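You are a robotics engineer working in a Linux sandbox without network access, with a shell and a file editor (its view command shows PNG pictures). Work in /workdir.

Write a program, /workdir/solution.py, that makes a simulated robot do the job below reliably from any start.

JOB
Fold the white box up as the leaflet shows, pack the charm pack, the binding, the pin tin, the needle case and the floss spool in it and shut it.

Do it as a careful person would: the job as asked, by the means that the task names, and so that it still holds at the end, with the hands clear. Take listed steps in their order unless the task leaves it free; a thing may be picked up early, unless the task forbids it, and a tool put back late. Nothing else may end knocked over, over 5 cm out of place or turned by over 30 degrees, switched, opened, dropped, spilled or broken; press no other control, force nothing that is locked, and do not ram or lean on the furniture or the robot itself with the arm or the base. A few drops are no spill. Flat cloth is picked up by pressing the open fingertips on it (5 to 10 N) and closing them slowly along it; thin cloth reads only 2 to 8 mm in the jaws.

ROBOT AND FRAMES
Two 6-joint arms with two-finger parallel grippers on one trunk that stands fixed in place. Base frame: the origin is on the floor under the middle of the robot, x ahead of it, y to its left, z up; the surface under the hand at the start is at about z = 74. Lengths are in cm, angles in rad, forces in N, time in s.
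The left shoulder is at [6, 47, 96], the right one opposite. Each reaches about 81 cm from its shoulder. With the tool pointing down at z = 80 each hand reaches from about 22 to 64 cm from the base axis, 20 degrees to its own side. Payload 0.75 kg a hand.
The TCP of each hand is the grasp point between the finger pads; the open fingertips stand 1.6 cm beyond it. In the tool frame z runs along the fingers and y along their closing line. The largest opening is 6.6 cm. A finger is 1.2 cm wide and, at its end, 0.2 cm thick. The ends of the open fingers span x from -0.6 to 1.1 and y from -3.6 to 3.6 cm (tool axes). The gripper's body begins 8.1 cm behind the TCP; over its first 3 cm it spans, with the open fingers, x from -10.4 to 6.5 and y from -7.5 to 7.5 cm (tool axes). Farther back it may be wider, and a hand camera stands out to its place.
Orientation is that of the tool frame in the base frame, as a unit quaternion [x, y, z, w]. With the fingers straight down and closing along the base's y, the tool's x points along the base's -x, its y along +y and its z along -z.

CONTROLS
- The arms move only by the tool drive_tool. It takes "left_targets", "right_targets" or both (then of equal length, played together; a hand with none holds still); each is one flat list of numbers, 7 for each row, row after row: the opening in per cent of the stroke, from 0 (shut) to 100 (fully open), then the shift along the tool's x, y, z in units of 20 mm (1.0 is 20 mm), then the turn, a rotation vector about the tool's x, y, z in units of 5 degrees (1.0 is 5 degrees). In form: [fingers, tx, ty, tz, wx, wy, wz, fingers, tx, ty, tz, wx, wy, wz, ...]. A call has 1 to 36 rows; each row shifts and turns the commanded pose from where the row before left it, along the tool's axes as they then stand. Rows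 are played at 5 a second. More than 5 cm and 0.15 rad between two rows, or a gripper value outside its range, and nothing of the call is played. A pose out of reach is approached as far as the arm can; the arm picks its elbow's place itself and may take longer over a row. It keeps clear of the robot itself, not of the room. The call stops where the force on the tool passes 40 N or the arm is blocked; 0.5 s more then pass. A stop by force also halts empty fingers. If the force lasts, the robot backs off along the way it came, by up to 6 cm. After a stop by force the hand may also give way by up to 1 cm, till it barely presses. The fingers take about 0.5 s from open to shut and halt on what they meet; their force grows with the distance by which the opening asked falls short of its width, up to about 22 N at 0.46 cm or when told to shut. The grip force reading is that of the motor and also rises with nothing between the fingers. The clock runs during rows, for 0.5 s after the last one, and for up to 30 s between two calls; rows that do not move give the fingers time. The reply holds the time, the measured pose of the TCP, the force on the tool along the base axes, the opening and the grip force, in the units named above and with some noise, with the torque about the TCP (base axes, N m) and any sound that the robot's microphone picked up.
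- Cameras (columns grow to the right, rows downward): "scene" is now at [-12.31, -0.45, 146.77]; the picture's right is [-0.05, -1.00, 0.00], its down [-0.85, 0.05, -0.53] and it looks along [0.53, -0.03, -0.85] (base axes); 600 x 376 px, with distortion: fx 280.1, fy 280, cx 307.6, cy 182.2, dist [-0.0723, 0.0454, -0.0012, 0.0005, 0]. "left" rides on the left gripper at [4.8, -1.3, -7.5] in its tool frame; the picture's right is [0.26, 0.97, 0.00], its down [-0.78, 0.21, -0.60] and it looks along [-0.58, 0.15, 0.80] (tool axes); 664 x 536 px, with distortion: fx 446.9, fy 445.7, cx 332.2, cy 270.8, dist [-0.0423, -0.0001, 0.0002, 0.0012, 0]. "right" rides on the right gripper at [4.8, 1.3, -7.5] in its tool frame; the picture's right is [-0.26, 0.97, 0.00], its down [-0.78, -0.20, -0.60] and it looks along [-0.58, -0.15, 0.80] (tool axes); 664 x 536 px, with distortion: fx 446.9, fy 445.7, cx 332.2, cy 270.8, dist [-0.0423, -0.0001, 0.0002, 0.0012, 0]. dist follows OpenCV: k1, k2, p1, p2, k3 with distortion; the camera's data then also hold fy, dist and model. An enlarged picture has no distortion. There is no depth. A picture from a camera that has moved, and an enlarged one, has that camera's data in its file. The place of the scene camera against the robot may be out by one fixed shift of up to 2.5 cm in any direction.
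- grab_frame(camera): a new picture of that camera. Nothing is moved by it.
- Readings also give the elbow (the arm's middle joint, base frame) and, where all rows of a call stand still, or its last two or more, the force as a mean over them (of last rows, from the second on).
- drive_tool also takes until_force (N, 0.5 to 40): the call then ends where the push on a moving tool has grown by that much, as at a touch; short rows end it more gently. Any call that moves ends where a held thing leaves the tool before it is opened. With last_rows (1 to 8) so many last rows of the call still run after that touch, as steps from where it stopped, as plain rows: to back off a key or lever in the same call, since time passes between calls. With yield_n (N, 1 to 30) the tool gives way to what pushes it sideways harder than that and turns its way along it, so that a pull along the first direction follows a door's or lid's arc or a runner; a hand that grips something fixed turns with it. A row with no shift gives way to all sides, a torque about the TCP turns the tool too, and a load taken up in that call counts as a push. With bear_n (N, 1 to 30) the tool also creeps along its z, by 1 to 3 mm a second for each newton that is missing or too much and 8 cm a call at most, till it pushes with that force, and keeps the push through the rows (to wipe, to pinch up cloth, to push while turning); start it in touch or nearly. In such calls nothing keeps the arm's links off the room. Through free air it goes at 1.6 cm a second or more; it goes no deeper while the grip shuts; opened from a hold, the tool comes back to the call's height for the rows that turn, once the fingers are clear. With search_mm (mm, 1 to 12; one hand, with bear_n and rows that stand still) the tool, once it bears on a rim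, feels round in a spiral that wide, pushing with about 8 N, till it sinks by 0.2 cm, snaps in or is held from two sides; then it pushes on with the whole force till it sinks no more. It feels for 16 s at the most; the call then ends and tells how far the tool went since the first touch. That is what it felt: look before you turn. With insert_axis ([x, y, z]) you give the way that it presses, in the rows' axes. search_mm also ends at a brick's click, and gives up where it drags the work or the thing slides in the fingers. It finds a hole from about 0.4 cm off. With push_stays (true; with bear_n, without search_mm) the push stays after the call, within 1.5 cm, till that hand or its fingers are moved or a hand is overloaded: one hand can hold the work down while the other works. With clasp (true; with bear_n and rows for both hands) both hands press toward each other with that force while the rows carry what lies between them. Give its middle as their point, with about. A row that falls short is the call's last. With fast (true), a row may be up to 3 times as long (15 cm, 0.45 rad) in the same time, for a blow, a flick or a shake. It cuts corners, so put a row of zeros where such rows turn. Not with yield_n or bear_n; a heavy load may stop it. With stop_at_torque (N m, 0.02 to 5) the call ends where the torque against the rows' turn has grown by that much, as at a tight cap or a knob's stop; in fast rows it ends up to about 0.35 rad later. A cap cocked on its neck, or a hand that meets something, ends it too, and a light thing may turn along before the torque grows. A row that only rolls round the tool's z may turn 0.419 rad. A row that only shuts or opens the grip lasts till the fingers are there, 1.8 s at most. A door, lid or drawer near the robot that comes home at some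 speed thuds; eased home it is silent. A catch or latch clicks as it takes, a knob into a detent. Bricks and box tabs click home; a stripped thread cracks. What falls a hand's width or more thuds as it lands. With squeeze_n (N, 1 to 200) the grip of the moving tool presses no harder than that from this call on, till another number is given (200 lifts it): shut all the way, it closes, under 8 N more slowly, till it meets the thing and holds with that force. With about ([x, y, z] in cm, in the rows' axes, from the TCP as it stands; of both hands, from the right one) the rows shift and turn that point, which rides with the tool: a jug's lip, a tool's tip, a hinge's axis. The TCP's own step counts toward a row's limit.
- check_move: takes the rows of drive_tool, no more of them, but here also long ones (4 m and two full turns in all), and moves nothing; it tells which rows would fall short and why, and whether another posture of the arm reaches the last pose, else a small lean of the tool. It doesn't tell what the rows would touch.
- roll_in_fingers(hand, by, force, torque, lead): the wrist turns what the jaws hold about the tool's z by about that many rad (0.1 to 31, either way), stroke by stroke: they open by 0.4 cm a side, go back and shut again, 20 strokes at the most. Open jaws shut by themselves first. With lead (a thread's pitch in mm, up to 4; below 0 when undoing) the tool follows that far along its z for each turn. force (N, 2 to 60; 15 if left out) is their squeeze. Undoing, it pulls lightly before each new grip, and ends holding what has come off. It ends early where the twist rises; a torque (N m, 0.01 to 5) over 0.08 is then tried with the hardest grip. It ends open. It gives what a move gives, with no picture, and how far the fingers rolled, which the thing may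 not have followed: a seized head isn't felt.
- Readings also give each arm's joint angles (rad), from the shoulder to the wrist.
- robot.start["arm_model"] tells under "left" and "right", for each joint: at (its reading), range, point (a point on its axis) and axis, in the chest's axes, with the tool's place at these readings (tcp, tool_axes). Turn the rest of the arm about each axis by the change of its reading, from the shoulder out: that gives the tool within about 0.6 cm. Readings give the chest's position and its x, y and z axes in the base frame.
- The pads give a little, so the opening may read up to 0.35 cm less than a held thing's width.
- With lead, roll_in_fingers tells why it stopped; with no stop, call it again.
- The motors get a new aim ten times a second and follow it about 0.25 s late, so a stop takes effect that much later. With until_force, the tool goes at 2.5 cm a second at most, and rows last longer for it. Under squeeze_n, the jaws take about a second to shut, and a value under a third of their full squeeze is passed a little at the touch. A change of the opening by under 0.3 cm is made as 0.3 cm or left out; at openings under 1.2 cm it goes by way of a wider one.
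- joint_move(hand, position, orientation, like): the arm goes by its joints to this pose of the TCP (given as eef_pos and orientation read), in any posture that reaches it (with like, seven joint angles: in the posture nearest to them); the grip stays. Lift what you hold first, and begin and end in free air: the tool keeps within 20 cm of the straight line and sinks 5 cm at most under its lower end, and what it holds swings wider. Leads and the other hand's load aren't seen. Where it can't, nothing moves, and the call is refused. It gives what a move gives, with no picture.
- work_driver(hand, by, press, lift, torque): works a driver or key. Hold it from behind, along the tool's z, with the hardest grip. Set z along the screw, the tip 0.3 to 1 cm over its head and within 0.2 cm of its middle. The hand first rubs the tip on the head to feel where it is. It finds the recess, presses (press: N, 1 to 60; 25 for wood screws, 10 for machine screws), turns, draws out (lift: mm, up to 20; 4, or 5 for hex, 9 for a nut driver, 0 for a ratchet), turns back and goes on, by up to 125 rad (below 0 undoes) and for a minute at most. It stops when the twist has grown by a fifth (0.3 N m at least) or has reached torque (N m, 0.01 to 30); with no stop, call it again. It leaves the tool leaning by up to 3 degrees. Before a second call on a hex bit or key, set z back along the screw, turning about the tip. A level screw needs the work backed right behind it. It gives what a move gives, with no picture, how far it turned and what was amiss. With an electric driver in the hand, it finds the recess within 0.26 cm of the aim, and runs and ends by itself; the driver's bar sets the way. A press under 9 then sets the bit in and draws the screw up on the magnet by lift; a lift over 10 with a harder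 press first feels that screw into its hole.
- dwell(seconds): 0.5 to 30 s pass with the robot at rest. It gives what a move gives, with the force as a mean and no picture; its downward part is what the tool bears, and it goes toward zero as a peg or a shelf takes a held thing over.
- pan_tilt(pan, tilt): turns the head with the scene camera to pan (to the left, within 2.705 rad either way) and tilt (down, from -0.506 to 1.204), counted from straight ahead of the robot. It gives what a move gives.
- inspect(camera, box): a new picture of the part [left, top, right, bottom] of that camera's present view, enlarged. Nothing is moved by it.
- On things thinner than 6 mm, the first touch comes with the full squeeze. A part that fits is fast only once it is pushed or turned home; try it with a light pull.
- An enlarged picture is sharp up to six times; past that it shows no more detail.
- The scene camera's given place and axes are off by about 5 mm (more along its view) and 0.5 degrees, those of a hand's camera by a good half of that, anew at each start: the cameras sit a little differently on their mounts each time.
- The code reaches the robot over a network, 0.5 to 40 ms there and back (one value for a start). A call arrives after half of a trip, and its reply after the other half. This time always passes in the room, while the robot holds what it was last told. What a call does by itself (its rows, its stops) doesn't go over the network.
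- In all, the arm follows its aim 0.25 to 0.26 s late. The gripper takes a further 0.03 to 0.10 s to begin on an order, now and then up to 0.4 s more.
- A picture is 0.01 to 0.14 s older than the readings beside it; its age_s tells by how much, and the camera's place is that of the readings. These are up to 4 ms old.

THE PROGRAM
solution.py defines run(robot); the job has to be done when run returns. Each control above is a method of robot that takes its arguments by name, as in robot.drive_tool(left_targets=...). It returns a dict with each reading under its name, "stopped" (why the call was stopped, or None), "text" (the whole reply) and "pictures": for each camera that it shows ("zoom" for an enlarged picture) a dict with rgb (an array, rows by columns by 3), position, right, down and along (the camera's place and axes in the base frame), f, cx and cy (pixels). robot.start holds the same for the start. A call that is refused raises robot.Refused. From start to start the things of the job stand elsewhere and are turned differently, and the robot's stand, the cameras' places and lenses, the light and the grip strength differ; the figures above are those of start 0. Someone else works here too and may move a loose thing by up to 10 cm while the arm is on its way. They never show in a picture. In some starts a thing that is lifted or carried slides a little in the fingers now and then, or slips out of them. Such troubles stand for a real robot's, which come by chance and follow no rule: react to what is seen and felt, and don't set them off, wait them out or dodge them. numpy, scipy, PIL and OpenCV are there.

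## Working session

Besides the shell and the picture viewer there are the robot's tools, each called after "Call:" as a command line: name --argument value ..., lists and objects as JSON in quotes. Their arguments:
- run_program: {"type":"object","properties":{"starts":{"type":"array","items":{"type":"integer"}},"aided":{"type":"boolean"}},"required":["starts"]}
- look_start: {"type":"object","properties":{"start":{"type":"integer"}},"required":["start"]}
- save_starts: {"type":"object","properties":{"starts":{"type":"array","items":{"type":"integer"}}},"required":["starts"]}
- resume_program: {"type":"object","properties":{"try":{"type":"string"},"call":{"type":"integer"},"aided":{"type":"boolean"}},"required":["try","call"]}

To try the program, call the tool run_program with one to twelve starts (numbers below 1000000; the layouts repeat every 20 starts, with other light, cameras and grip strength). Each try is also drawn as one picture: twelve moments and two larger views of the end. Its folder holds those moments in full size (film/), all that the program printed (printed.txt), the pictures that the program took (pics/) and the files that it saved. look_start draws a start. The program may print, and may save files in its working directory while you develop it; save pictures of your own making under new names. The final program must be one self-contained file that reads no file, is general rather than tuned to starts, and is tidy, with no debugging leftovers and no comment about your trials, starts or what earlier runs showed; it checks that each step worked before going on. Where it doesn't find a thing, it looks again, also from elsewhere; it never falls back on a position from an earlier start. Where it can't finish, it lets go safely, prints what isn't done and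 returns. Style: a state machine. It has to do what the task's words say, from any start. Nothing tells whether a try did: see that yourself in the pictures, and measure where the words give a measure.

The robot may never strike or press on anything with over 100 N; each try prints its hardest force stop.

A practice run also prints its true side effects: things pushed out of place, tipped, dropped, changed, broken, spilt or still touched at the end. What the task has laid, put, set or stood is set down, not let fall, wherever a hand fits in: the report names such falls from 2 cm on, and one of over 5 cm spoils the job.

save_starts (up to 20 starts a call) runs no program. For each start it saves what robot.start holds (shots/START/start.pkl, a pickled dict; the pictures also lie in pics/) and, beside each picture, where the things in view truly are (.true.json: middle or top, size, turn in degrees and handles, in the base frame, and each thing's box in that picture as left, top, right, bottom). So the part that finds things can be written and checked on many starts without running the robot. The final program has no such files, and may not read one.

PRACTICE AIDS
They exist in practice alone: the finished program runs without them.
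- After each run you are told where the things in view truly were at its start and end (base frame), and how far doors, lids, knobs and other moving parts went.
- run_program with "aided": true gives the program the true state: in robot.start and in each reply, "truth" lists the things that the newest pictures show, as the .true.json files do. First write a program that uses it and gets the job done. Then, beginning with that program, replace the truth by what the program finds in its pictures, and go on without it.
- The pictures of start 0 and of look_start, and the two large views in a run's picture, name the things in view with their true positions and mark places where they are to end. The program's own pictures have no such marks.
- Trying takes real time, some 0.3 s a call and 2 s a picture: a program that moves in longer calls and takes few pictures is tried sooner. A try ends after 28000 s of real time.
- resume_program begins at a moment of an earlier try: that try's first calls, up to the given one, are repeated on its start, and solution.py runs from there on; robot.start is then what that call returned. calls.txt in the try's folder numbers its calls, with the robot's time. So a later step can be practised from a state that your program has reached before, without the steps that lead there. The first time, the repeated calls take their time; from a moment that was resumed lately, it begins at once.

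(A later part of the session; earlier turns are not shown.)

Call:
run_program --starts '[318,322,324,329,320,321,403,405,407,410,411,413]' --aided true

```text
start 318: the program ran to its end; ended at 102 s after 69 calls; force stops 1, the hardest at 40 N; side effects: none; picture: runs/099_start318/film.png
truly, at the start (base frame, cm): white box middle [41.8, 19.7, 74.1], turned -11.0 degrees; charm pack middle [51.0, -8.5, 75.7], turned -86.0 degrees; white box inside top [41.9, 19.9, 74.3], turned -11.0 degrees; binding middle [46.0, -16.0, 75.9], turned -90.0 degrees; pin tin middle [41.0, -8.0, 75.7], turned -90.0 degrees; needle case middle [32.0, -9.5, 75.6], turned -96.0 degrees; floss spool middle [36.5, -16.5, 76.0], turned -90.0 degrees; kit box parts board middle [42.0, -12.0, 74.4], turned -90.0 degrees; white box inner wall middle [38.3, 2.6, 74.1], turned to 0.0 degrees (shut 90.0, open 0.0); white box wall top middle [38.9, 5.2, 74.1], turned to -0.0 degrees (shut 90.0, open 0.0); white box left side middle [30.5, 22.0, 74.1], turned to 0.0 degrees (shut 90.0, open 0.0); white box left front ear middle [28.1, 10.0, 74.1], turned to -0.0 degrees (shut 90.0, open 0.0); white box front wall middle [39.4, 7.9, 74.1], turned to -0.0 degrees (shut 90.0, open 0.0); white box right front ear middle [50.7, 5.4, 74.1], turned to -0.0 degrees (shut 90.0, open 0.0); white box left back ear middle [32.9, 33.8, 74.1], turned to 0.0 degrees (shut 90.0, open 0.0); white box back wall middle [44.2, 31.6, 74.1], turned to -0.0 degrees (shut 90.0, open 0.0)
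truly, at the end (base frame, cm): white box middle [43.9, 19.0, 74.1], turned -17.0 degrees; charm pack middle [51.0, -8.5, 75.7], turned -86.0 degrees; white box inside top [44.0, 19.1, 74.3], turned -17.0 degrees; binding middle [46.0, -16.0, 75.9], turned -90.0 degrees; pin tin middle [41.0, -8.0, 75.7], turned -90.0 degrees; needle case middle [32.0, -9.5, 75.6], turned -96.0 degrees; floss spool middle [36.5, -16.5, 76.0], turned -90.0 degrees; white box left back ear middle [36.5, 33.8, 74.9], turned to 0.0 degrees (shut 90.0, open 0.0); white box left side middle [33.0, 22.3, 74.9], turned to 18.3 degrees (shut 90.0, open 0.0); white box back wall middle [47.4, 30.5, 74.1], turned to 0.0 degrees (shut 90.0, open 0.0); kit box parts board middle [42.0, -12.0, 74.4], turned -90.0 degrees; white box left lid wing middle [40.7, 45.0, 74.2], turned to 0.3 degrees (shut 90.0, open 0.0); white box lid middle [50.7, 41.6, 74.1], turned to -0.0 degrees (shut 90.0, open 0.0); white box left front ear middle [29.4, 10.6, 74.9], turned to -0.0 degrees (shut 90.0, open 0.0); white box right back ear middle [58.4, 27.1, 74.2], turned to 0.4 degrees (shut 90.0, open 0.0); white box front wall middle [40.4, 7.4, 74.2], turned to 0.5 degrees (shut 90.0, open 0.0)
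truly, parts that move: white box inner wall turns from 90 (shut) to 0 (open) degrees: 0 at the start, 0 to 0 on the way, -0 at the end; white box wall top turns from 90 (shut) to 0 (open) degrees: -0 at the start, -0.1 to -0 on the way, -0.1 at the end; white box left side turns from 90 (shut) to 0 (open) degrees: 0 at the start, 0 to 45.7 on the way, 18.3 at the end; white box left front ear turns from 90 (shut) to 0 (open) degrees: -0 at the start, -0 to -0 on the way, -0 at the end; white box front wall turns from 90 (shut) to 0 (open) degrees: -0 at the start, -0 to 0.7 on the way, 0.5 at the end; white box right front ear turns from 90 (shut) to 0 (open) degrees: -0 at the start, -0 to -0 on the way, -0 at the end; white box left back ear turns from 90 (shut) to 0 (open) degrees: 0 at the start, 0 to 0.1 on the way, 0 at the end; white box back wall turns from 90 (shut) to 0 (open) degrees: -0 at the start, -0 to 0.8 on the way, 0 at the end

start 322: the program ran to its end; ended at 103 s after 69 calls; force stops 2, the hardest at 40 N; side effects: none; picture: runs/099_start322/film.png
truly, at the start (base frame, cm): white box middle [42.6, 18.3, 74.1], turned -7.0 degrees; charm pack middle [53.4, -6.6, 75.7], turned -77.0 degrees; white box inside top [42.7, 18.5, 74.3], turned -7.0 degrees; binding middle [49.6, -14.8, 75.9], turned -81.0 degrees; pin tin middle [43.4, -7.6, 75.7], turned -81.0 degrees; needle case middle [34.8, -10.4, 75.6], turned -87.0 degrees; floss spool middle [40.3, -16.7, 76.0], turned -81.0 degrees; white box front wall middle [41.3, 6.3, 74.1], turned to -0.0 degrees (shut 90.0, open 0.0); kit box parts board middle [45.0, -11.4, 74.4], turned -81.0 degrees; white box wall top middle [40.9, 3.6, 74.1], turned to -0.0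 degrees (shut 90.0, open 0.0); white box left side middle [31.2, 19.7, 74.1], turned to 0.0 degrees (shut 90.0, open 0.0); white box left front ear middle [29.8, 7.5, 74.1], turned to -0.0 degrees (shut 90.0, open 0.0); white box inner wall middle [40.6, 0.9, 74.1], turned to 0.0 degrees (shut 90.0, open 0.0); white box right side middle [54.1, 17.0, 74.1], turned to 0.0 degrees (shut 90.0, open 0.0); white box right front ear middle [52.7, 4.8, 74.1], turned to -0.0 degrees (shut 90.0, open 0.0); white box back wall middle [44.0, 30.3, 74.1], turned to -0.0 degrees (shut 90.0, open 0.0)
truly, at the end (base frame, cm): white box middle [44.9, 18.0, 74.2], turned -10.0 degrees; charm pack middle [53.5, -7.0, 75.7], turned -78.0 degrees; white box inside top [45.0, 18.2, 74.3], turned -10.0 degrees; binding middle [49.6, -15.1, 75.9], turned -82.0 degrees; pin tin middle [43.5, -7.9, 75.7], turned -82.0 degrees; needle case middle [34.8, -10.6, 75.6], turned -88.0 degrees; floss spool middle [40.3, -16.9, 76.0], turned -82.0 degrees; white box left back ear middle [35.8, 31.8, 75.0], turned to 0.1 degrees (shut 90.0, open 0.0); white box left side middle [33.7, 20.0, 75.0], turned to 20.8 degrees (shut 90.0, open 0.0); white box back wall middle [47.1, 29.9, 74.2], turned to 0.0 degrees (shut 90.0, open 0.0); white box left lid wing middle [38.7, 43.4, 74.2], turned to 0.2 degrees (shut 90.0, open 0.0); kit box parts board middle [45.1, -11.7, 74.4], turned -82.0 degrees; white box lid middle [49.1, 41.3, 74.2], turned to -0.0 degrees (shut 90.0, open 0.0); white box right back ear middle [58.4, 27.8, 74.2], turned to 0.0 degrees (shut 90.0, open 0.0); white box left front ear middle [31.6, 7.9, 75.0], turned to -0.0 degrees (shut 90.0, open 0.0); white box right lid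 wing middle [59.5, 39.7, 74.2], turned to -0.0 degrees (shut 90.0, open 0.0)
truly, parts that move: white box front wall turns from 90 (shut) to 0 (open) degrees: -0 at the start, -0 to 0.9 on the way, 0.8 at the end; white box wall top turns from 90 (shut) to 0 (open) degrees: -0 at the start, -0 to 0.6 on the way, 0.5 at the end; white box left side turns from 90 (shut) to 0 (open) degrees: 0 at the start, 0 to 48.2 on the way, 20.8 at the end; white box left front ear turns from 90 (shut) to 0 (open) degrees: -0 at the start, -0 to -0 on the way, -0 at the end; white box inner wall turns from 90 (shut) to 0 (open) degrees: 0 at the start, 0 to 0.5 on the way, 0.4 at the end; white box right side turns from 90 (shut) to 0 (open) degrees: 0 at the start, 0 to 0.3 on the way, 0.3 at the end; white box right front ear turns from 90 (shut) to 0 (open) degrees: -0 at the start, -0 to -0 on the way, -0 at the end; white box back wall turns from 90 (shut) to 0 (open) degrees: -0 at the start, -0 to 0.2 on the way, 0 at the end

start 324: the program ran to its end; ended at 123 s after 79 calls; force stops 1, the hardest at 40 N; side effects: none; picture: runs/099_start324/film.png
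truly, at the start (base frame, cm): white box middle [43.8, 21.2, 74.1], turned 20.0 degrees; charm pack middle [50.6, -9.0, 75.7], turned -86.0 degrees; white box inside top [43.7, 21.4, 74.3], turned 20.0 degrees; binding middle [45.6, -16.5, 75.9], turned -90.0 degrees; pin tin middle [40.6, -8.5, 75.7], turned -90.0 degrees; needle case middle [31.6, -10.0, 75.6], turned -96.0 degrees; floss spool middle [36.1, -17.0, 76.0], turned -90.0 degrees; white box left side middle [33.0, 17.2, 74.1], turned to 0.0 degrees (shut 90.0, open 0.0); kit box parts board middle [41.6, -12.5, 74.4], turned -90.0 degrees; white box left back ear middle [28.8, 28.4, 74.1], turned to 0.0 degrees (shut 90.0, open 0.0); white box back wall middle [39.6, 32.5, 74.1], turned to -0.0 degrees (shut 90.0, open 0.0); white box left front ear middle [37.2, 5.7, 74.1], turned to -0.0 degrees (shut 90.0, open 0.0); white box front wall middle [48.0, 9.9, 74.1], turned to -0.0 degrees (shut 90.0, open 0.0); white box wall top middle [49.0, 7.3, 74.1], turned to -0.0 degrees (shut 90.0, open 0.0); white box right side middle [54.6, 25.3, 74.1], turned to 0.0 degrees (shut 90.0, open 0.0); white box inner wall middle [49.9, 4.8, 74.1], turned to 0.0 degrees (shut 90.0, open 0.0)
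truly, at the end (base frame, cm): white box middle [46.9, 21.0, 74.1], turned 10.0 degrees; charm pack middle [50.6, -9.0, 75.7], turned -86.0 degrees; white box inside top [46.9, 21.1, 74.3], turned 10.0 degrees; binding middle [45.6, -16.5, 75.9], turned -90.0 degrees; pin tin middle [40.6, -8.5, 75.7], turned -90.0 degrees; needle case middle [31.6, -10.0, 75.6], turned -96.0 degrees; floss spool middle [36.1, -17.0, 76.0], turned -90.0 degrees; white box left back ear middle [33.6, 30.8, 74.8], turned to 0.4 degrees (shut 90.0, open 0.0); white box back wall middle [44.8, 32.9, 74.1], turned to 0.0 degrees (shut 90.0, open 0.0); white box left lid wing middle [32.4, 42.8, 74.2], turned to 0.1 degrees (shut 90.0, open 0.0); white box left side middle [35.6, 19.0, 74.8], turned to 15.4 degrees (shut 90.0, open 0.0); kit box parts board middle [41.6, -12.5, 74.4], turned -90.0 degrees; white box lid middle [42.9, 44.2, 74.1], turned to -0.0 degrees (shut 90.0, open 0.0); white box right back ear middle [56.2, 34.8, 74.2], turned to 0.5 degrees (shut 90.0, open 0.0); white box right lid wing middle [53.2, 46.4, 74.1], turned to -0.0 degrees (shut 90.0, open 0.0); white box lid flap middle [41.0, 55.2, 74.2], turned to 0.0 degrees (shut 90.0, open 0.0)
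truly, parts that move: white box left side turns from 90 (shut) to 0 (open) degrees: 0 at the start, 0 to 42.3 on the way, 15.4 at the end; white box left back ear turns from 90 (shut) to 0 (open) degrees: 0 at the start, 0 to 0.5 on the way, 0.4 at the end; white box back wall turns from 90 (shut) to 0 (open) degrees: -0 at the start, -0 to 0.1 on the way, 0 at the end; white box left front ear turns from 90 (shut) to 0 (open) degrees: -0 at the start, -0 to 0.2 on the way, 0.1 at the end; white box front wall turns from 90 (shut) to 0 (open) degrees: -0 at the start, -0 to 0.6 on the way, 0.5 at the end; white box wall top turns from 90 (shut) to 0 (open) degrees: -0 at the start, -0.1 to -0 on the way, -0.1 at the end; white box right side turns from 90 (shut) to 0 (open) degrees: 0 at the start, 0 to 0.4 on the way, 0.4 at the end; white box inner wall turns from 90 (shut) to 0 (open) degrees: 0 at the start, 0 to 0 on the way, -0 at the end

start 329: the program ran to its end; ended at 82 s after 58 calls; force stops 1, the hardest at 40 N; side effects: none; picture: runs/099_start329/film.png
truly, at the start (base frame, cm): white box middle [42.2, 22.7, 74.1], turned 17.0 degrees; charm pack middle [51.5, -7.5, 75.7], turned -81.0 degrees; white box inside top [42.1, 22.8, 74.3], turned 17.0 degrees; binding middle [47.1, -15.4, 75.9], turned -85.0 degrees; pin tin middle [41.5, -7.9, 75.7], turned -85.0 degrees; needle case middle [32.6, -10.1, 75.6], turned -91.0 degrees; floss spool middle [37.7, -16.7, 76.0], turned -85.0 degrees; white box left side middle [31.1, 19.2, 74.1], turned to 0.0 degrees (shut 90.0, open 0.0); kit box parts board middle [42.8, -11.8, 74.4], turned -85.0 degrees; white box left front ear middle [34.8, 7.5, 74.1], turned to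 -0.0 degrees (shut 90.0, open 0.0); white box front wall middle [45.8, 11.1, 74.1], turned to -0.0 degrees (shut 90.0, open 0.0); white box wall top middle [46.6, 8.5, 74.1], turned to -0.0 degrees (shut 90.0, open 0.0); white box left back ear middle [27.6, 30.7, 74.1], turned to 0.0 degrees (shut 90.0, open 0.0); white box inner wall middle [47.4, 5.9, 74.1], turned to 0.0 degrees (shut 90.0, open 0.0); white box back wall middle [38.6, 34.2, 74.1], turned to -0.0 degrees (shut 90.0, open 0.0); white box right side middle [53.2, 26.1, 74.1], turned to 0.0 degrees (shut 90.0, open 0.0)
truly, at the end (base frame, cm): white box middle [44.3, 22.2, 74.1], turned 9.0 degrees; charm pack middle [51.5, -7.5, 75.7], turned -81.0 degrees; white box inside top [44.3, 22.4, 74.3], turned 9.0 degrees; binding middle [47.1, -15.4, 75.9], turned -85.0 degrees; pin tin middle [41.5, -7.9, 75.7], turned -85.0 degrees; needle case middle [32.6, -10.1, 75.6], turned -91.0 degrees; floss spool middle [37.7, -16.7, 76.0], turned -85.0 degrees; white box left back ear middle [31.2, 32.4, 74.8], turned to 0.1 degrees (shut 90.0, open 0.0); white box back wall middle [42.5, 34.1, 74.1], turned to 0.0 degrees (shut 90.0, open 0.0); white box left side middle [33.0, 20.5, 74.8], turned to 15.0 degrees (shut 90.0, open 0.0); kit box parts board middle [42.8, -11.8, 74.4], turned -85.0 degrees; white box left lid wing middle [30.3, 44.3, 74.2], turned to 0.1 degrees (shut 90.0, open 0.0); white box lid middle [40.8, 45.6, 74.2], turned to -0.0 degrees (shut 90.0, open 0.0); white box right back ear middle [54.0, 35.8, 74.2], turned to 0.4 degrees (shut 90.0, open 0.0); white box right side middle [55.8, 23.9, 74.2], turned to 0.3 degrees (shut 90.0, open 0.0); white box right lid wing middle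 [51.2, 47.5, 74.1], turned to -0.0 degrees (shut 90.0, open 0.0)
truly, parts that move: white box left side turns from 90 (shut) to 0 (open) degrees: 0 at the start, 0 to 41.6 on the way, 15 at the end; white box left front ear turns from 90 (shut) to 0 (open) degrees: -0 at the start, -0 to 0.1 on the way, 0.1 at the end; white box front wall turns from 90 (shut) to 0 (open) degrees: -0 at the start, -0 to 0.5 on the way, 0.3 at the end; white box wall top turns from 90 (shut) to 0 (open) degrees: -0 at the start, -0.1 to -0 on the way, -0.1 at the end; white box left back ear turns from 90 (shut) to 0 (open) degrees: 0 at the start, 0 to 0.2 on the way, 0.1 at the end; white box inner wall turns from 90 (shut) to 0 (open) degrees: 0 at the start, -0.1 to 0 on the way, -0.1 at the end; white box back wall turns from 90 (shut) to 0 (open) degrees: -0 at the start, -0 to 0.2 on the way, 0 at the end; white box right side turns from 90 (shut) to 0 (open) degrees: 0 at the start, 0 to 0.3 on the way, 0.3 at the end

start 320: the program ran to its end; ended at 116 s after 79 calls; force stops 3, the hardest at 40 N; side effects: none; picture: runs/099_start320/film.png
truly, at the start (base frame, cm): white box middle [43.1, 22.2, 74.1], turned -6.0 degrees; charm pack middle [52.4, -8.8, 75.7], turned -86.0 degrees; white box inside top [43.1, 22.4, 74.3], turned -6.0 degrees; binding middle [47.4, -16.4, 75.9], turned -90.0 degrees; pin tin middle [42.4, -8.4, 75.7], turned -90.0 degrees; needle case middle [33.4, -10.0, 75.6], turned -96.0 degrees; floss spool middle [37.9, -16.9, 76.0], turned -90.0 degrees; kit box parts board middle [43.4, -12.4, 74.4], turned -90.0 degrees; white box inner wall middle [41.2, 4.8, 74.1], turned to 0.0 degrees (shut 90.0,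 open 0.0); white box left front ear middle [30.3, 11.3, 74.1], turned to -0.0 degrees (shut 90.0, open 0.0); white box wall top middle [41.5, 7.5, 74.1], turned to -0.0 degrees (shut 90.0, open 0.0); white box left side middle [31.6, 23.5, 74.1], turned to 0.0 degrees (shut 90.0, open 0.0); white box front wall middle [41.8, 10.2, 74.1], turned to -0.0 degrees (shut 90.0, open 0.0); white box right front ear middle [53.2, 8.8, 74.1], turned to -0.0 degrees (shut 90.0, open 0.0); doll quilt middle [64.1, -33.2, 75.9], its own corners [[61.7, -37.5, 74.1], [55.2, -32.1, 74.1], [77.2, -33.3, 74.1], [72.4, -44.7, 74.1]], 26% lying open; white box left back ear middle [33.0, 35.4, 74.1], turned to 0.0 degrees (shut 90.0, open 0.0)
truly, at the end (base frame, cm): white box middle [44.7, 21.6, 74.1], turned -13.0 degrees; charm pack middle [52.4, -8.8, 75.7], turned -86.0 degrees; white box inside top [44.7, 21.7, 74.3], turned -13.0 degrees; binding middle [47.4, -16.4, 75.9], turned -90.0 degrees; pin tin middle [42.4, -8.4, 75.7], turned -90.0 degrees; needle case middle [33.4, -10.0, 75.6], turned -96.0 degrees; floss spool middle [37.9, -16.9, 76.0], turned -90.0 degrees; white box left back ear middle [36.3, 35.9, 74.6], turned to 0.0 degrees (shut 90.0, open 0.0); white box left side middle [33.5, 24.2, 74.6], turned to 10.2 degrees (shut 90.0, open 0.0); white box back wall middle [47.5, 33.3, 74.1], turned to -0.0 degrees (shut 90.0, open 0.0); kit box parts board middle [43.4, -12.4, 74.4], turned -90.0 degrees; white box left lid wing middle [39.9, 47.3, 74.2], turned to 0.1 degrees (shut 90.0, open 0.0); white box lid middle [50.1, 44.6, 74.1], turned to 0.0 degrees (shut 90.0, open 0.0); white box left front ear middle [30.7, 12.3, 74.6], turned to -0.1 degrees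 (shut 90.0, open 0.0); white box right back ear middle [58.7, 30.6, 74.2], turned to 0.4 degrees (shut 90.0, open 0.0); white box front wall middle [41.9, 9.8, 74.2], turned to 0.1 degrees (shut 90.0, open 0.0)
truly, parts that move: white box inner wall turns from 90 (shut) to 0 (open) degrees: 0 at the start, 0 to 0 on the way, -0 at the end; white box left front ear turns from 90 (shut) to 0 (open) degrees: -0 at the start, -0.1 to -0 on the way, -0.1 at the end; white box wall top turns from 90 (shut) to 0 (open) degrees: -0 at the start, -0.1 to -0 on the way, -0.1 at the end; white box left side turns from 90 (shut) to 0 (open) degrees: 0 at the start, 0 to 29.2 on the way, 10.2 at the end; white box front wall turns from 90 (shut) to 0 (open) degrees: -0 at the start, -0 to 0.3 on the way, 0.1 at the end; white box right front ear turns from 90 (shut) to 0 (open) degrees: -0 at the start, -0 to -0 on the way, 0 at the end; white box left back ear turns from 90 (shut) to 0 (open) degrees: 0 at the start, 0 to 0.1 on the way, 0 at the end; white box back wall turns from 90 (shut) to 0 (open) degrees: -0 at the start, -0 to 0.2 on the way, -0 at the end

start 321: the program ran to its end; ended at 81 s after 59 calls; force stops 0; side effects: none; picture: runs/099_start321/film.png
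truly, at the start (base frame, cm): white box middle [42.2, 22.7, 74.1], turned -7.0 degrees; charm pack middle [52.3, -8.2, 75.7], turned -91.0 degrees; white box inside top [42.3, 22.9, 74.3], turned -7.0 degrees; binding middle [46.7, -15.3, 75.9], turned -95.0 degrees; pin tin middle [42.4, -6.9, 75.7], turned -95.0 degrees; needle case middle [33.3, -7.7, 75.6], turned -101.0 degrees; floss spool middle [37.2, -15.0, 76.0], turned -95.0 degrees; white box back wall middle [43.7, 34.7, 74.1], turned to -0.0 degrees (shut 90.0, open 0.0); white box right side middle [53.7, 21.3, 74.1], turned to 0.0 degrees (shut 90.0, open 0.0); white box right back ear middle [55.1, 33.3, 74.1], turned to 0.0 degrees (shut 90.0, open 0.0); white box left side middle [30.8, 24.1, 74.1], turned to 0.0 degrees (shut 90.0, open 0.0); white box left back ear middle [32.2, 36.0, 74.1], turned to 0.0 degrees (shut 90.0, open 0.0); white box front wall middle [40.8, 10.7, 74.1], turned to -0.0 degrees (shut 90.0, open 0.0); white box lid middle [45.0, 46.1, 74.1], turned to 0.0 degrees (shut 90.0, open 0.0); white box right front ear middle [52.3, 9.2, 74.1], turned to -0.0 degrees (shut 90.0, open 0.0); kit box parts board middle [43.0, -11.0, 74.4], turned -95.0 degrees
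truly, at the end (base frame, cm): white box middle [44.0, 21.7, 74.1], turned -12.0 degrees; charm pack middle [52.3, -8.2, 75.7], turned -91.0 degrees; white box inside top [44.0, 21.8, 74.3], turned -12.0 degrees; binding middle [46.7, -15.3, 75.9], turned -95.0 degrees; pin tin middle [42.4, -6.9, 75.7], turned -95.0 degrees; needle case middle [33.3, -7.7, 75.6], turned -101.0 degrees; floss spool middle [37.2, -15.0, 76.0], turned -95.0 degrees; white box left back ear middle [35.3, 35.8, 75.0], turned to 0.1 degrees (shut 90.0, open 0.0); white box left side middle [32.8, 24.0, 75.0], turned to 20.0 degrees (shut 90.0, open 0.0); white box back wall middle [46.5, 33.5, 74.2], turned to 0.1 degrees (shut 90.0, open 0.0); kit box parts board middle [43.0, -11.0, 74.4], turned -95.0 degrees; white box left lid wing middle [38.6, 47.3, 74.2], turned to 0.0 degrees (shut 90.0, open 0.0); white box lid middle [48.9, 44.8, 74.2], turned to -0.2 degrees (shut 90.0, open 0.0); white box left front ear middle [30.3, 12.0, 75.0], turned to -0.0 degrees (shut 90.0, open 0.0); white box right back ear middle [57.8, 31.0, 74.2], turned to 0.3 degrees (shut 90.0, open 0.0); white box front wall middle [41.5, 9.8, 74.2], turned to 0.8 degrees (shut 90.0, open 0.0)
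truly, parts that move: white box back wall turns from 90 (shut) to 0 (open) degrees: -0 at the start, -0 to 0.3 on the way, 0.1 at the end; white box right side turns from 90 (shut) to 0 (open) degrees: 0 at the start, 0 to 0.5 on the way, 0.5 at the end; white box right back ear turns from 90 (shut) to 0 (open) degrees: 0 at the start, 0 to 0.3 on the way, 0.3 at the end; white box left side turns from 90 (shut) to 0 (open) degrees: 0 at the start, 0 to 46.8 on the way, 20 at the end; white box left back ear turns from 90 (shut) to 0 (open) degrees: 0 at the start, 0 to 0.1 on the way, 0.1 at the end; white box front wall turns from 90 (shut) to 0 (open) degrees: -0 at the start, -0 to 0.9 on the way, 0.8 at the end; white box lid turns from 90 (shut) to 0 (open) degrees: 0 at the start, -0.2 to 0 on the way, -0.2 at the end; white box right front ear turns from 90 (shut) to 0 (open) degrees: -0 at the start, -0 to 0.3 on the way, 0.3 at the end

start 403: the program ran to its end; ended at 82 s after 58 calls; force stops 1, the hardest at 40 N; side effects: none; picture: runs/099_start403/film.png
truly, at the start (base frame, cm): white box middle [41.9, 22.9, 74.1], turned 24.0 degrees; charm pack middle [52.8, -8.3, 75.7], turned -83.0 degrees; white box inside top [41.8, 23.0, 74.3], turned 24.0 degrees; binding middle [48.2, -16.0, 75.9], turned -87.0 degrees; pin tin middle [42.8, -8.3, 75.7], turned -87.0 degrees; needle case middle [33.9, -10.2, 75.6], turned -93.0 degrees; floss spool middle [38.7, -17.0, 76.0], turned -87.0 degrees; kit box parts board middle [44.0, -12.2, 74.4], turned -87.0 degrees; white box left front ear middle [36.2, 7.1, 74.1], turned to -0.0 degrees (shut 90.0, open 0.0); white box left side middle [31.3, 18.3, 74.1], turned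 to 0.0 degrees (shut 90.0, open 0.0); white box inner wall middle [48.9, 6.8, 74.1], turned to 0.0 degrees (shut 90.0, open 0.0); white box wall top middle [47.8, 9.3, 74.1], turned to -0.0 degrees (shut 90.0, open 0.0); white box left back ear middle [26.5, 29.3, 74.1], turned to 0.0 degrees (shut 90.0, open 0.0); white box front wall middle [46.7, 11.8, 74.1], turned to -0.0 degrees (shut 90.0, open 0.0); doll quilt middle [64.1, -33.2, 75.9], its own corners [[61.7, -37.5, 74.1], [55.2, -32.1, 74.1], [77.2, -33.3, 74.1], [72.4, -44.7, 74.1]], 26% lying open; white box back wall middle [37.1, 34.0, 74.1], turned to -0.0 degrees (shut 90.0, open 0.0)
truly, at the end (base frame, cm): white box middle [43.9, 22.8, 74.1], turned 17.0 degrees; charm pack middle [52.8, -8.3, 75.7], turned -83.0 degrees; white box inside top [43.9, 23.0, 74.3], turned 17.0 degrees; binding middle [48.2, -16.0, 75.9], turned -87.0 degrees; pin tin middle [42.8, -8.3, 75.7], turned -87.0 degrees; needle case middle [33.9, -10.2, 75.6], turned -93.0 degrees; floss spool middle [38.7, -17.0, 76.0], turned -87.0 degrees; white box left back ear middle [29.5, 31.1, 74.9], turned to 0.1 degrees (shut 90.0, open 0.0); white box back wall middle [40.5, 34.4, 74.2], turned to 0.0 degrees (shut 90.0, open 0.0); white box left side middle [32.9, 19.5, 74.9], turned to 17.0 degrees (shut 90.0, open 0.0); kit box parts board middle [44.0, -12.2, 74.4], turned -87.0 degrees; white box lid middle [37.2, 45.4, 74.2], turned to -0.0 degrees (shut 90.0, open 0.0); white box left lid wing middle [27.0, 42.7, 74.2], turned to 0.1 degrees (shut 90.0, open 0.0); white box right back ear middle [51.6, 37.6, 74.2], turned to 0.5 degrees (shut 90.0, open 0.0); white box right side middle [55.0, 26.1, 74.2], turned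 to 0.3 degrees (shut 90.0, open 0.0); white box right lid wing middle [47.3, 48.8, 74.2], turned to -0.0 degrees (shut 90.0, open 0.0)
truly, parts that move: white box left front ear turns from 90 (shut) to 0 (open) degrees: -0 at the start, -0 to 0.1 on the way, 0.1 at the end; white box left side turns from 90 (shut) to 0 (open) degrees: 0 at the start, 0 to 43.4 on the way, 17 at the end; white box inner wall turns from 90 (shut) to 0 (open) degrees: 0 at the start, -0.1 to 0 on the way, -0.1 at the end; white box wall top turns from 90 (shut) to 0 (open) degrees: -0 at the start, -0.1 to -0 on the way, -0.1 at the end; white box left back ear turns from 90 (shut) to 0 (open) degrees: 0 at the start, 0 to 0.1 on the way, 0.1 at the end; white box front wall turns from 90 (shut) to 0 (open) degrees: -0 at the start, -0 to 0.8 on the way, 0.5 at the end; white box back wall turns from 90 (shut) to 0 (open) degrees: -0 at the start, -0 to 0.2 on the way, 0 at the end; white box lid turns from 90 (shut) to 0 (open) degrees: 0 at the start, 0 to 0 on the way, -0 at the end

start 405: the program ran to its end; ended at 85 s after 58 calls; force stops 0; side effects: none; picture: runs/099_start405/film.png
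truly, at the start (base frame, cm): white box middle [41.9, 21.8, 74.1], turned 20.0 degrees; charm pack middle [52.1, -7.3, 75.7], turned -86.0 degrees; white box inside top [41.8, 21.9, 74.3], turned 20.0 degrees; binding middle [47.1, -14.8, 75.9], turned -90.0 degrees; pin tin middle [42.1, -6.8, 75.7], turned -90.0 degrees; needle case middle [33.1, -8.3, 75.6], turned -96.0 degrees; floss spool middle [37.6, -15.3, 76.0], turned -90.0 degrees; white box left side middle [31.0, 17.9, 74.1], turned to 0.0 degrees (shut 90.0, open 0.0); white box left front ear middle [35.1, 6.4, 74.1], turned to -0.0 degrees (shut 90.0, open 0.0); white box left back ear middle [26.9, 29.2, 74.1], turned to 0.0 degrees (shut 90.0, open 0.0); white box front wall middle [45.9, 10.4, 74.1], turned to -0.0 degrees (shut 90.0, open 0.0); white box wall top middle [46.8, 7.8, 74.1], turned to -0.0 degrees (shut 90.0, open 0.0); white box back wall middle [37.8, 33.1, 74.1], turned to -0.0 degrees (shut 90.0, open 0.0); white box inner wall middle [47.7, 5.3, 74.1], turned to 0.0 degrees (shut 90.0, open 0.0); kit box parts board middle [43.1, -10.8, 74.4], turned -90.0 degrees; white box right side middle [52.8, 25.7, 74.1], turned to 0.0 degrees (shut 90.0, open 0.0)
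truly, at the end (base frame, cm): white box middle [44.7, 21.8, 74.1], turned 12.0 degrees; charm pack middle [52.1, -7.3, 75.7], turned -86.0 degrees; white box inside top [44.7, 22.0, 74.3], turned 12.0 degrees; binding middle [47.1, -14.8, 75.9], turned -90.0 degrees; pin tin middle [42.1, -6.8, 75.7], turned -90.0 degrees; needle case middle [33.1, -8.3, 75.6], turned -96.0 degrees; floss spool middle [37.6, -15.3, 76.0], turned -90.0 degrees; white box left back ear middle [31.0, 31.1, 74.8], turned to 0.0 degrees (shut 90.0, open 0.0); white box back wall middle [42.2, 33.6, 74.2], turned to 0.0 degrees (shut 90.0, open 0.0); white box left side middle [33.5, 19.4, 74.8], turned to 16.5 degrees (shut 90.0, open 0.0); white box left lid wing middle [29.3, 43.0, 74.2], turned to 0.0 degrees (shut 90.0, open 0.0); white box lid middle [39.7, 44.9, 74.2], turned to -0.0 degrees (shut 90.0, open 0.0); kit box parts board middle [43.1, -10.8, 74.4], turned -90.0 degrees; white box right back ear middle [53.4, 36.0, 74.2], turned to 0.3 degrees (shut 90.0, open 0.0); white box right lid wing middle [50.0, 47.5, 74.2], turned to -0.0 degrees (shut 90.0, open 0.0); white box right side middle [56.0, 24.3, 74.2], turned to 0.4 degrees (shut 90.0, open 0.0)
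truly, parts that move: white box left side turns from 90 (shut) to 0 (open) degrees: 0 at the start, 0 to 42.1 on the way, 16.5 at the end; white box left front ear turns from 90 (shut) to 0 (open) degrees: -0 at the start, -0 to 0.1 on the way, 0.1 at the end; white box left back ear turns from 90 (shut) to 0 (open) degrees: 0 at the start, 0 to 0.1 on the way, 0 at the end; white box front wall turns from 90 (shut) to 0 (open) degrees: -0 at the start, -0 to 0.7 on the way, 0.6 at the end; white box wall top turns from 90 (shut) to 0 (open) degrees: -0 at the start, -0.1 to -0 on the way, -0.1 at the end; white box back wall turns from 90 (shut) to 0 (open) degrees: -0 at the start, -0 to 0.4 on the way, 0 at the end; white box inner wall turns from 90 (shut) to 0 (open) degrees: 0 at the start, -0.1 to 0 on the way, -0.1 at the end; white box right side turns from 90 (shut) to 0 (open) degrees: 0 at the start, 0 to 0.4 on the way, 0.4 at the end

start 407: the program ran to its end; ended at 97 s after 67 calls; force stops 2, the hardest at 40 N; side effects: none; picture: runs/099_start407/film.png
truly, at the start (base frame, cm): white box middle [43.0, 21.7, 74.1], turned 7.0 degrees; charm pack middle [52.0, -8.3, 75.7], turned -85.0 degrees; white box inside top [43.0, 21.9, 74.3], turned 7.0 degrees; binding middle [47.2, -15.9, 75.9], turned -89.0 degrees; pin tin middle [42.0, -8.0, 75.7], turned -89.0 degrees; needle case middle [33.1, -9.7, 75.6], turned -95.0 degrees; floss spool middle [37.7, -16.6, 76.0], turned -89.0 degrees; kit box parts board middle [43.1, -12.0, 74.4], turned -89.0 degrees; white box left side middle [31.5, 20.3, 74.1], turned to 0.0 degrees (shut 90.0, open 0.0); white box left front ear middle [33.1, 8.1, 74.1], turned to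 -0.0 degrees (shut 90.0, open 0.0); white box inner wall middle [45.2, 4.3, 74.1], turned to 0.0 degrees (shut 90.0, open 0.0); white box wall top middle [44.8, 7.0, 74.1], turned to -0.0 degrees (shut 90.0, open 0.0); white box front wall middle [44.5, 9.7, 74.1], turned to -0.0 degrees (shut 90.0, open 0.0); white box left back ear middle [30.0, 32.2, 74.1], turned to 0.0 degrees (shut 90.0, open 0.0); white box back wall middle [41.5, 33.7, 74.1], turned to -0.0 degrees (shut 90.0, open 0.0); white box right side middle [54.5, 23.2, 74.1], turned to 0.0 degrees (shut 90.0, open 0.0)
truly, at the end (base frame, cm): white box middle [45.1, 20.8, 74.1], turned -4.0 degrees; charm pack middle [52.0, -8.3, 75.7], turned -85.0 degrees; white box inside top [45.1, 20.9, 74.3], turned -4.0 degrees; binding middle [47.2, -15.9, 75.9], turned -89.0 degrees; pin tin middle [42.0, -8.0, 75.7], turned -89.0 degrees; needle case middle [33.1, -9.7, 75.6], turned -95.0 degrees; floss spool middle [37.7, -16.6, 76.0], turned -89.0 degrees; white box left back ear middle [34.5, 33.5, 74.8], turned to 0.1 degrees (shut 90.0, open 0.0); white box left side middle [33.7, 21.5, 74.8], turned to 16.8 degrees (shut 90.0, open 0.0); white box back wall middle [45.9, 32.8, 74.1], turned to -0.0 degrees (shut 90.0, open 0.0); kit box parts board middle [43.1, -12.0, 74.4], turned -89.0 degrees; white box left lid wing middle [36.1, 45.4, 74.2], turned to 0.1 degrees (shut 90.0, open 0.0); white box lid middle [46.6, 44.4, 74.1], turned to 0.0 degrees (shut 90.0, open 0.0); white box right back ear middle [57.4, 32.0, 74.2], turned to 0.4 degrees (shut 90.0, open 0.0); white box left front ear middle [32.9, 9.3, 74.8], turned to -0.0 degrees (shut 90.0, open 0.0); white box right side middle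 [56.6, 20.0, 74.2], turned to 0.4 degrees (shut 90.0, open 0.0)
truly, parts that move: white box left side turns from 90 (shut) to 0 (open) degrees: 0 at the start, 0 to 44.3 on the way, 16.8 at the end; white box left front ear turns from 90 (shut) to 0 (open) degrees: -0 at the start, -0 to -0 on the way, -0 at the end; white box inner wall turns from 90 (shut) to 0 (open) degrees: 0 at the start, -0.1 to 0 on the way, -0.1 at the end; white box wall top turns from 90 (shut) to 0 (open) degrees: -0 at the start, -0.1 to -0 on the way, -0.1 at the end; white box front wall turns from 90 (shut) to 0 (open) degrees: -0 at the start, -0 to 0.5 on the way, 0.4 at the end; white box left back ear turns from 90 (shut) to 0 (open) degrees: 0 at the start, 0 to 0.1 on the way, 0.1 at the end; white box back wall turns from 90 (shut) to 0 (open) degrees: -0 at the start, -0 to 0.1 on the way, -0 at the end; white box right side turns from 90 (shut) to 0 (open) degrees: 0 at the start, 0 to 0.4 on the way, 0.4 at the end

start 410: the program ran to its end; ended at 97 s after 68 calls; force stops 2, the hardest at 40 N; side effects: none; picture: runs/099_start410/film.png
truly, at the start (base frame, cm): white box middle [46.5, 22.2, 74.1], turned -7.0 degrees; charm pack middle [51.5, -9.4, 75.7], turned -91.0 degrees; white box inside top [46.6, 22.4, 74.3], turned -7.0 degrees; binding middle [45.8, -16.4, 75.9], turned -95.0 degrees; pin tin middle [41.6, -8.0, 75.7], turned -95.0 degrees; needle case middle [32.5, -8.7, 75.6], turned -101.0 degrees; floss spool middle [36.3, -16.1, 76.0], turned -95.0 degrees; white box left side middle [35.1, 23.7, 74.1], turned to 0.0 degrees (shut 90.0, open 0.0); white box back wall middle [48.0, 34.2, 74.1], turned to -0.0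 degrees (shut 90.0, open 0.0); white box left back ear middle [36.6, 35.6, 74.1], turned to 0.0 degrees (shut 90.0, open 0.0); white box front wall middle [45.0, 10.3, 74.1], turned to -0.0 degrees (shut 90.0, open 0.0); white box left front ear middle [33.5, 11.5, 74.1], turned to -0.0 degrees (shut 90.0, open 0.0); white box wall top middle [44.7, 7.5, 74.1], turned to -0.0 degrees (shut 90.0, open 0.0); white box right side middle [58.0, 20.8, 74.1], turned to 0.0 degrees (shut 90.0, open 0.0); kit box parts board middle [42.2, -12.1, 74.4], turned -95.0 degrees; white box inner wall middle [44.3, 4.9, 74.1], turned to 0.0 degrees (shut 90.0, open 0.0)
truly, at the end (base frame, cm): white box middle [48.4, 21.4, 74.2], turned -12.0 degrees; charm pack middle [51.5, -9.4, 75.7], turned -91.0 degrees; white box inside top [48.5, 21.6, 74.3], turned -12.0 degrees; binding middle [45.8, -16.4, 75.9], turned -95.0 degrees; pin tin middle [41.6, -8.0, 75.7], turned -95.0 degrees; needle case middle [32.5, -8.7, 75.6], turned -101.0 degrees; floss spool middle [36.3, -16.1, 76.0], turned -95.0 degrees; white box left back ear middle [39.9, 35.6, 75.0], turned to 0.1 degrees (shut 90.0, open 0.0); white box left side middle [37.3, 23.9, 75.0], turned to 20.1 degrees (shut 90.0, open 0.0); kit box parts board middle [42.2, -12.1, 74.4], turned -95.0 degrees; white box back wall middle [51.1, 33.2, 74.2], turned to -0.0 degrees (shut 90.0, open 0.0); white box left lid wing middle [43.3, 47.1, 74.2], turned to 0.1 degrees (shut 90.0, open 0.0); white box left front ear middle [34.7, 11.9, 75.0], turned to -0.0 degrees (shut 90.0, open 0.0); white box lid middle [53.6, 44.5, 74.1], turned to 0.0 degrees (shut 90.0, open 0.0); white box front wall middle [45.8, 9.6, 74.2],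 turned to 0.9 degrees (shut 90.0, open 0.0); white box right back ear middle [62.3, 30.7, 74.2], turned to 0.4 degrees (shut 90.0, open 0.0)
truly, parts that move: white box left side turns from 90 (shut) to 0 (open) degrees: 0 at the start, 0 to 47.7 on the way, 20.1 at the end; white box back wall turns from 90 (shut) to 0 (open) degrees: -0 at the start, -0 to 0.2 on the way, -0 at the end; white box left back ear turns from 90 (shut) to 0 (open) degrees: 0 at the start, 0 to 0.1 on the way, 0.1 at the end; white box front wall turns from 90 (shut) to 0 (open) degrees: -0 at the start, -0 to 0.9 on the way, 0.9 at the end; white box left front ear turns from 90 (shut) to 0 (open) degrees: -0 at the start, -0 to -0 on the way, -0 at the end; white box wall top turns from 90 (shut) to 0 (open) degrees: -0 at the start, -0.1 to -0 on the way, -0.1 at the end; white box right side turns from 90 (shut) to 0 (open) degrees: 0 at the start, 0 to 0.4 on the way, 0.4 at the end; white box inner wall turns from 90 (shut) to 0 (open) degrees: 0 at the start, 0 to 0 on the way, -0 at the end

start 411: the program ran to its end; ended at 84 s after 58 calls; force stops 0; side effects: none; picture: runs/099_start411/film.png
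truly, at the start (base frame, cm): white box middle [44.2, 22.6, 74.1], turned 12.0 degrees; charm pack middle [53.2, -7.3, 75.7], turned -79.0 degrees; white box inside top [44.2, 22.8, 74.3], turned 12.0 degrees; binding middle [49.1, -15.3, 75.9], turned -83.0 degrees; pin tin middle [43.2, -8.0, 75.7], turned -83.0 degrees; needle case middle [34.4, -10.5, 75.6], turned -89.0 degrees; floss spool middle [39.7, -16.9, 76.0], turned -83.0 degrees; white box left side middle [32.9, 20.2, 74.1], turned to 0.0 degrees (shut 90.0, open 0.0); white box left front ear middle [35.4, 8.3, 74.1], turned to -0.0 degrees (shut 90.0, open 0.0); white box front wall middle [46.7, 10.8, 74.1], turned to -0.0 degrees (shut 90.0, open 0.0); white box wall top middle [47.2, 8.1, 74.1], turned to -0.0 degrees (shut 90.0, open 0.0); white box inner wall middle [47.8, 5.5, 74.1], turned to 0.0 degrees (shut 90.0, open 0.0); white box left back ear middle [30.4, 32.0, 74.1], turned to 0.0 degrees (shut 90.0, open 0.0); white box back wall middle [41.7, 34.4, 74.1], turned to -0.0 degrees (shut 90.0, open 0.0); white box right side middle [55.5, 25.0, 74.1], turned to 0.0 degrees (shut 90.0, open 0.0); white box right front ear middle [58.0, 13.0, 74.1], turned to -0.0 degrees (shut 90.0, open 0.0)
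truly, at the end (base frame, cm): white box middle [46.2, 21.8, 74.1], turned 4.0 degrees; charm pack middle [53.2, -7.3, 75.7], turned -79.0 degrees; white box inside top [46.2, 22.0, 74.3], turned 4.0 degrees; binding middle [49.1, -15.3, 75.9], turned -83.0 degrees; pin tin middle [43.2, -8.0, 75.7], turned -83.0 degrees; needle case middle [34.4, -10.5, 75.6], turned -89.0 degrees; floss spool middle [39.7, -16.9, 76.0], turned -83.0 degrees; white box left back ear middle [33.8, 32.9, 74.8], turned to 0.1 degrees (shut 90.0, open 0.0); white box left side middle [34.7, 21.0, 74.8], turned to 16.1 degrees (shut 90.0, open 0.0); white box back wall middle [45.2, 33.9, 74.1], turned to 0.0 degrees (shut 90.0, open 0.0); white box left lid wing middle [33.8, 44.9, 74.2], turned to 0.1 degrees (shut 90.0, open 0.0); kit box parts board middle [44.6, -11.8, 74.4], turned -83.0 degrees; white box lid middle [44.4, 45.4, 74.1], turned to -0.0 degrees (shut 90.0, open 0.0); white box right back ear middle [56.8, 34.7, 74.2], turned to 0.3 degrees (shut 90.0, open 0.0); white box left front ear middle [35.7, 8.8, 74.8], turned to -0.0 degrees (shut 90.0, open 0.0); white box right side middle [57.7, 22.7, 74.2], turned to 0.3 degrees (shut 90.0, open 0.0)
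truly, parts that move: white box left side turns from 90 (shut) to 0 (open) degrees: 0 at the start, 0 to 41.9 on the way, 16.1 at the end; white box left front ear turns from 90 (shut) to 0 (open) degrees: -0 at the start, -0 to -0 on the way, -0 at the end; white box front wall turns from 90 (shut) to 0 (open) degrees: -0 at the start, -0 to 0.6 on the way, 0.4 at the end; white box wall top turns from 90 (shut) to 0 (open) degrees: -0 at the start, -0.1 to -0 on the way, -0.1 at the end; white box inner wall turns from 90 (shut) to 0 (open) degrees: 0 at the start, 0 to 0 on the way, -0 at the end; white box left back ear turns from 90 (shut) to 0 (open) degrees: 0 at the start, 0 to 0.1 on the way, 0.1 at the end; white box back wall turns from 90 (shut) to 0 (open) degrees: -0 at the start, -0 to 0.1 on the way, 0 at the end; white box right side turns from 90 (shut) to 0 (open) degrees: 0 at the start, 0 to 0.3 on the way, 0.3 at the end

start 413: the program ran to its end; ended at 83 s after 57 calls; force stops 2, the hardest at 40 N; side effects: none; picture: runs/099_start413/film.png
truly, at the start (base frame, cm): white box middle [41.8, 20.5, 74.1], turned -9.0 degrees; charm pack middle [50.6, -9.0, 75.7], turned -86.0 degrees; white box inside top [41.8, 20.7, 74.3], turned -9.0 degrees; binding middle [45.6, -16.5, 75.9], turned -90.0 degrees; pin tin middle [40.6, -8.5, 75.7], turned -90.0 degrees; needle case middle [31.6, -10.0, 75.6], turned -96.0 degrees; floss spool middle [36.1, -17.0, 76.0], turned -90.0 degrees; white box left front ear middle [28.4, 10.3, 74.1], turned to -0.0 degrees (shut 90.0, open 0.0); white box left side middle [30.4, 22.4, 74.1], turned to 0.0 degrees (shut 90.0, open 0.0); kit box parts board middle [41.6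, -12.5, 74.4], turned -90.0 degrees; white box front wall middle [39.8, 8.6, 74.1], turned to -0.0 degrees (shut 90.0, open 0.0); white box wall top middle [39.4, 5.9, 74.1], turned to -0.0 degrees (shut 90.0, open 0.0); white box inner wall middle [39.0, 3.2, 74.1], turned to 0.0 degrees (shut 90.0, open 0.0); white box left back ear middle [32.3, 34.2, 74.1], turned to 0.0 degrees (shut 90.0, open 0.0); white box right front ear middle [51.2, 6.6, 74.1], turned to -0.0 degrees (shut 90.0, open 0.0); white box back wall middle [43.7, 32.4, 74.1], turned to -0.0 degrees (shut 90.0, open 0.0)
truly, at the end (base frame, cm): white box middle [43.0, 19.9, 74.1], turned -14.0 degrees; charm pack middle [50.6, -9.0, 75.7], turned -86.0 degrees; white box inside top [43.0, 20.1, 74.3], turned -14.0 degrees; binding middle [45.6, -16.5, 75.9], turned -90.0 degrees; pin tin middle [40.6, -8.5, 75.7], turned -90.0 degrees; needle case middle [31.6, -10.0, 75.6], turned -96.0 degrees; floss spool middle [36.1, -17.0, 76.0], turned -90.0 degrees; white box left back ear middle [34.9, 34.4, 74.9], turned to 0.1 degrees (shut 90.0, open 0.0); white box left side middle [31.9, 22.7, 74.9], turned to 18.2 degrees (shut 90.0, open 0.0); white box back wall middle [46.0, 31.6, 74.1], turned to 0.0 degrees (shut 90.0, open 0.0); kit box parts board middle [41.6, -12.5, 74.4], turned -90.0 degrees; white box left lid wing middle [38.6, 45.7, 74.2], turned to 0.0 degrees (shut 90.0, open 0.0); white box lid middle [48.8, 42.8, 74.1], turned to -0.0 degrees (shut 90.0, open 0.0); white box left front ear middle [28.9, 10.8, 74.9], turned to 0.0 degrees (shut 90.0, open 0.0); white box right back ear middle [57.1, 28.7, 74.2], turned to 0.3 degrees (shut 90.0, open 0.0); white box right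 side middle [54.2, 17.1, 74.2], turned to 0.3 degrees (shut 90.0, open 0.0)
truly, parts that move: white box left front ear turns from 90 (shut) to 0 (open) degrees: -0 at the start, -0 to -0 on the way, 0 at the end; white box left side turns from 90 (shut) to 0 (open) degrees: 0 at the start, 0 to 23 on the way, 18.2 at the end; white box front wall turns from 90 (shut) to 0 (open) degrees: -0 at the start, -0 to 0.5 on the way, 0.5 at the end; white box wall top turns from 90 (shut) to 0 (open) degrees: -0 at the start, -0 to -0 on the way, -0 at the end; white box inner wall turns from 90 (shut) to 0 (open) degrees: 0 at the start, 0 to 0 on the way, -0 at the end; white box left back ear turns from 90 (shut) to 0 (open) degrees: 0 at the start, 0 to 0.1 on the way, 0.1 at the end; white box right front ear turns from 90 (shut) to 0 (open) degrees: -0 at the start, -0 to -0 on the way, -0 at the end; white box back wall turns from 90 (shut) to 0 (open) degrees: -0 at the start, -0 to 0.2 on the way, 0 at the end
```

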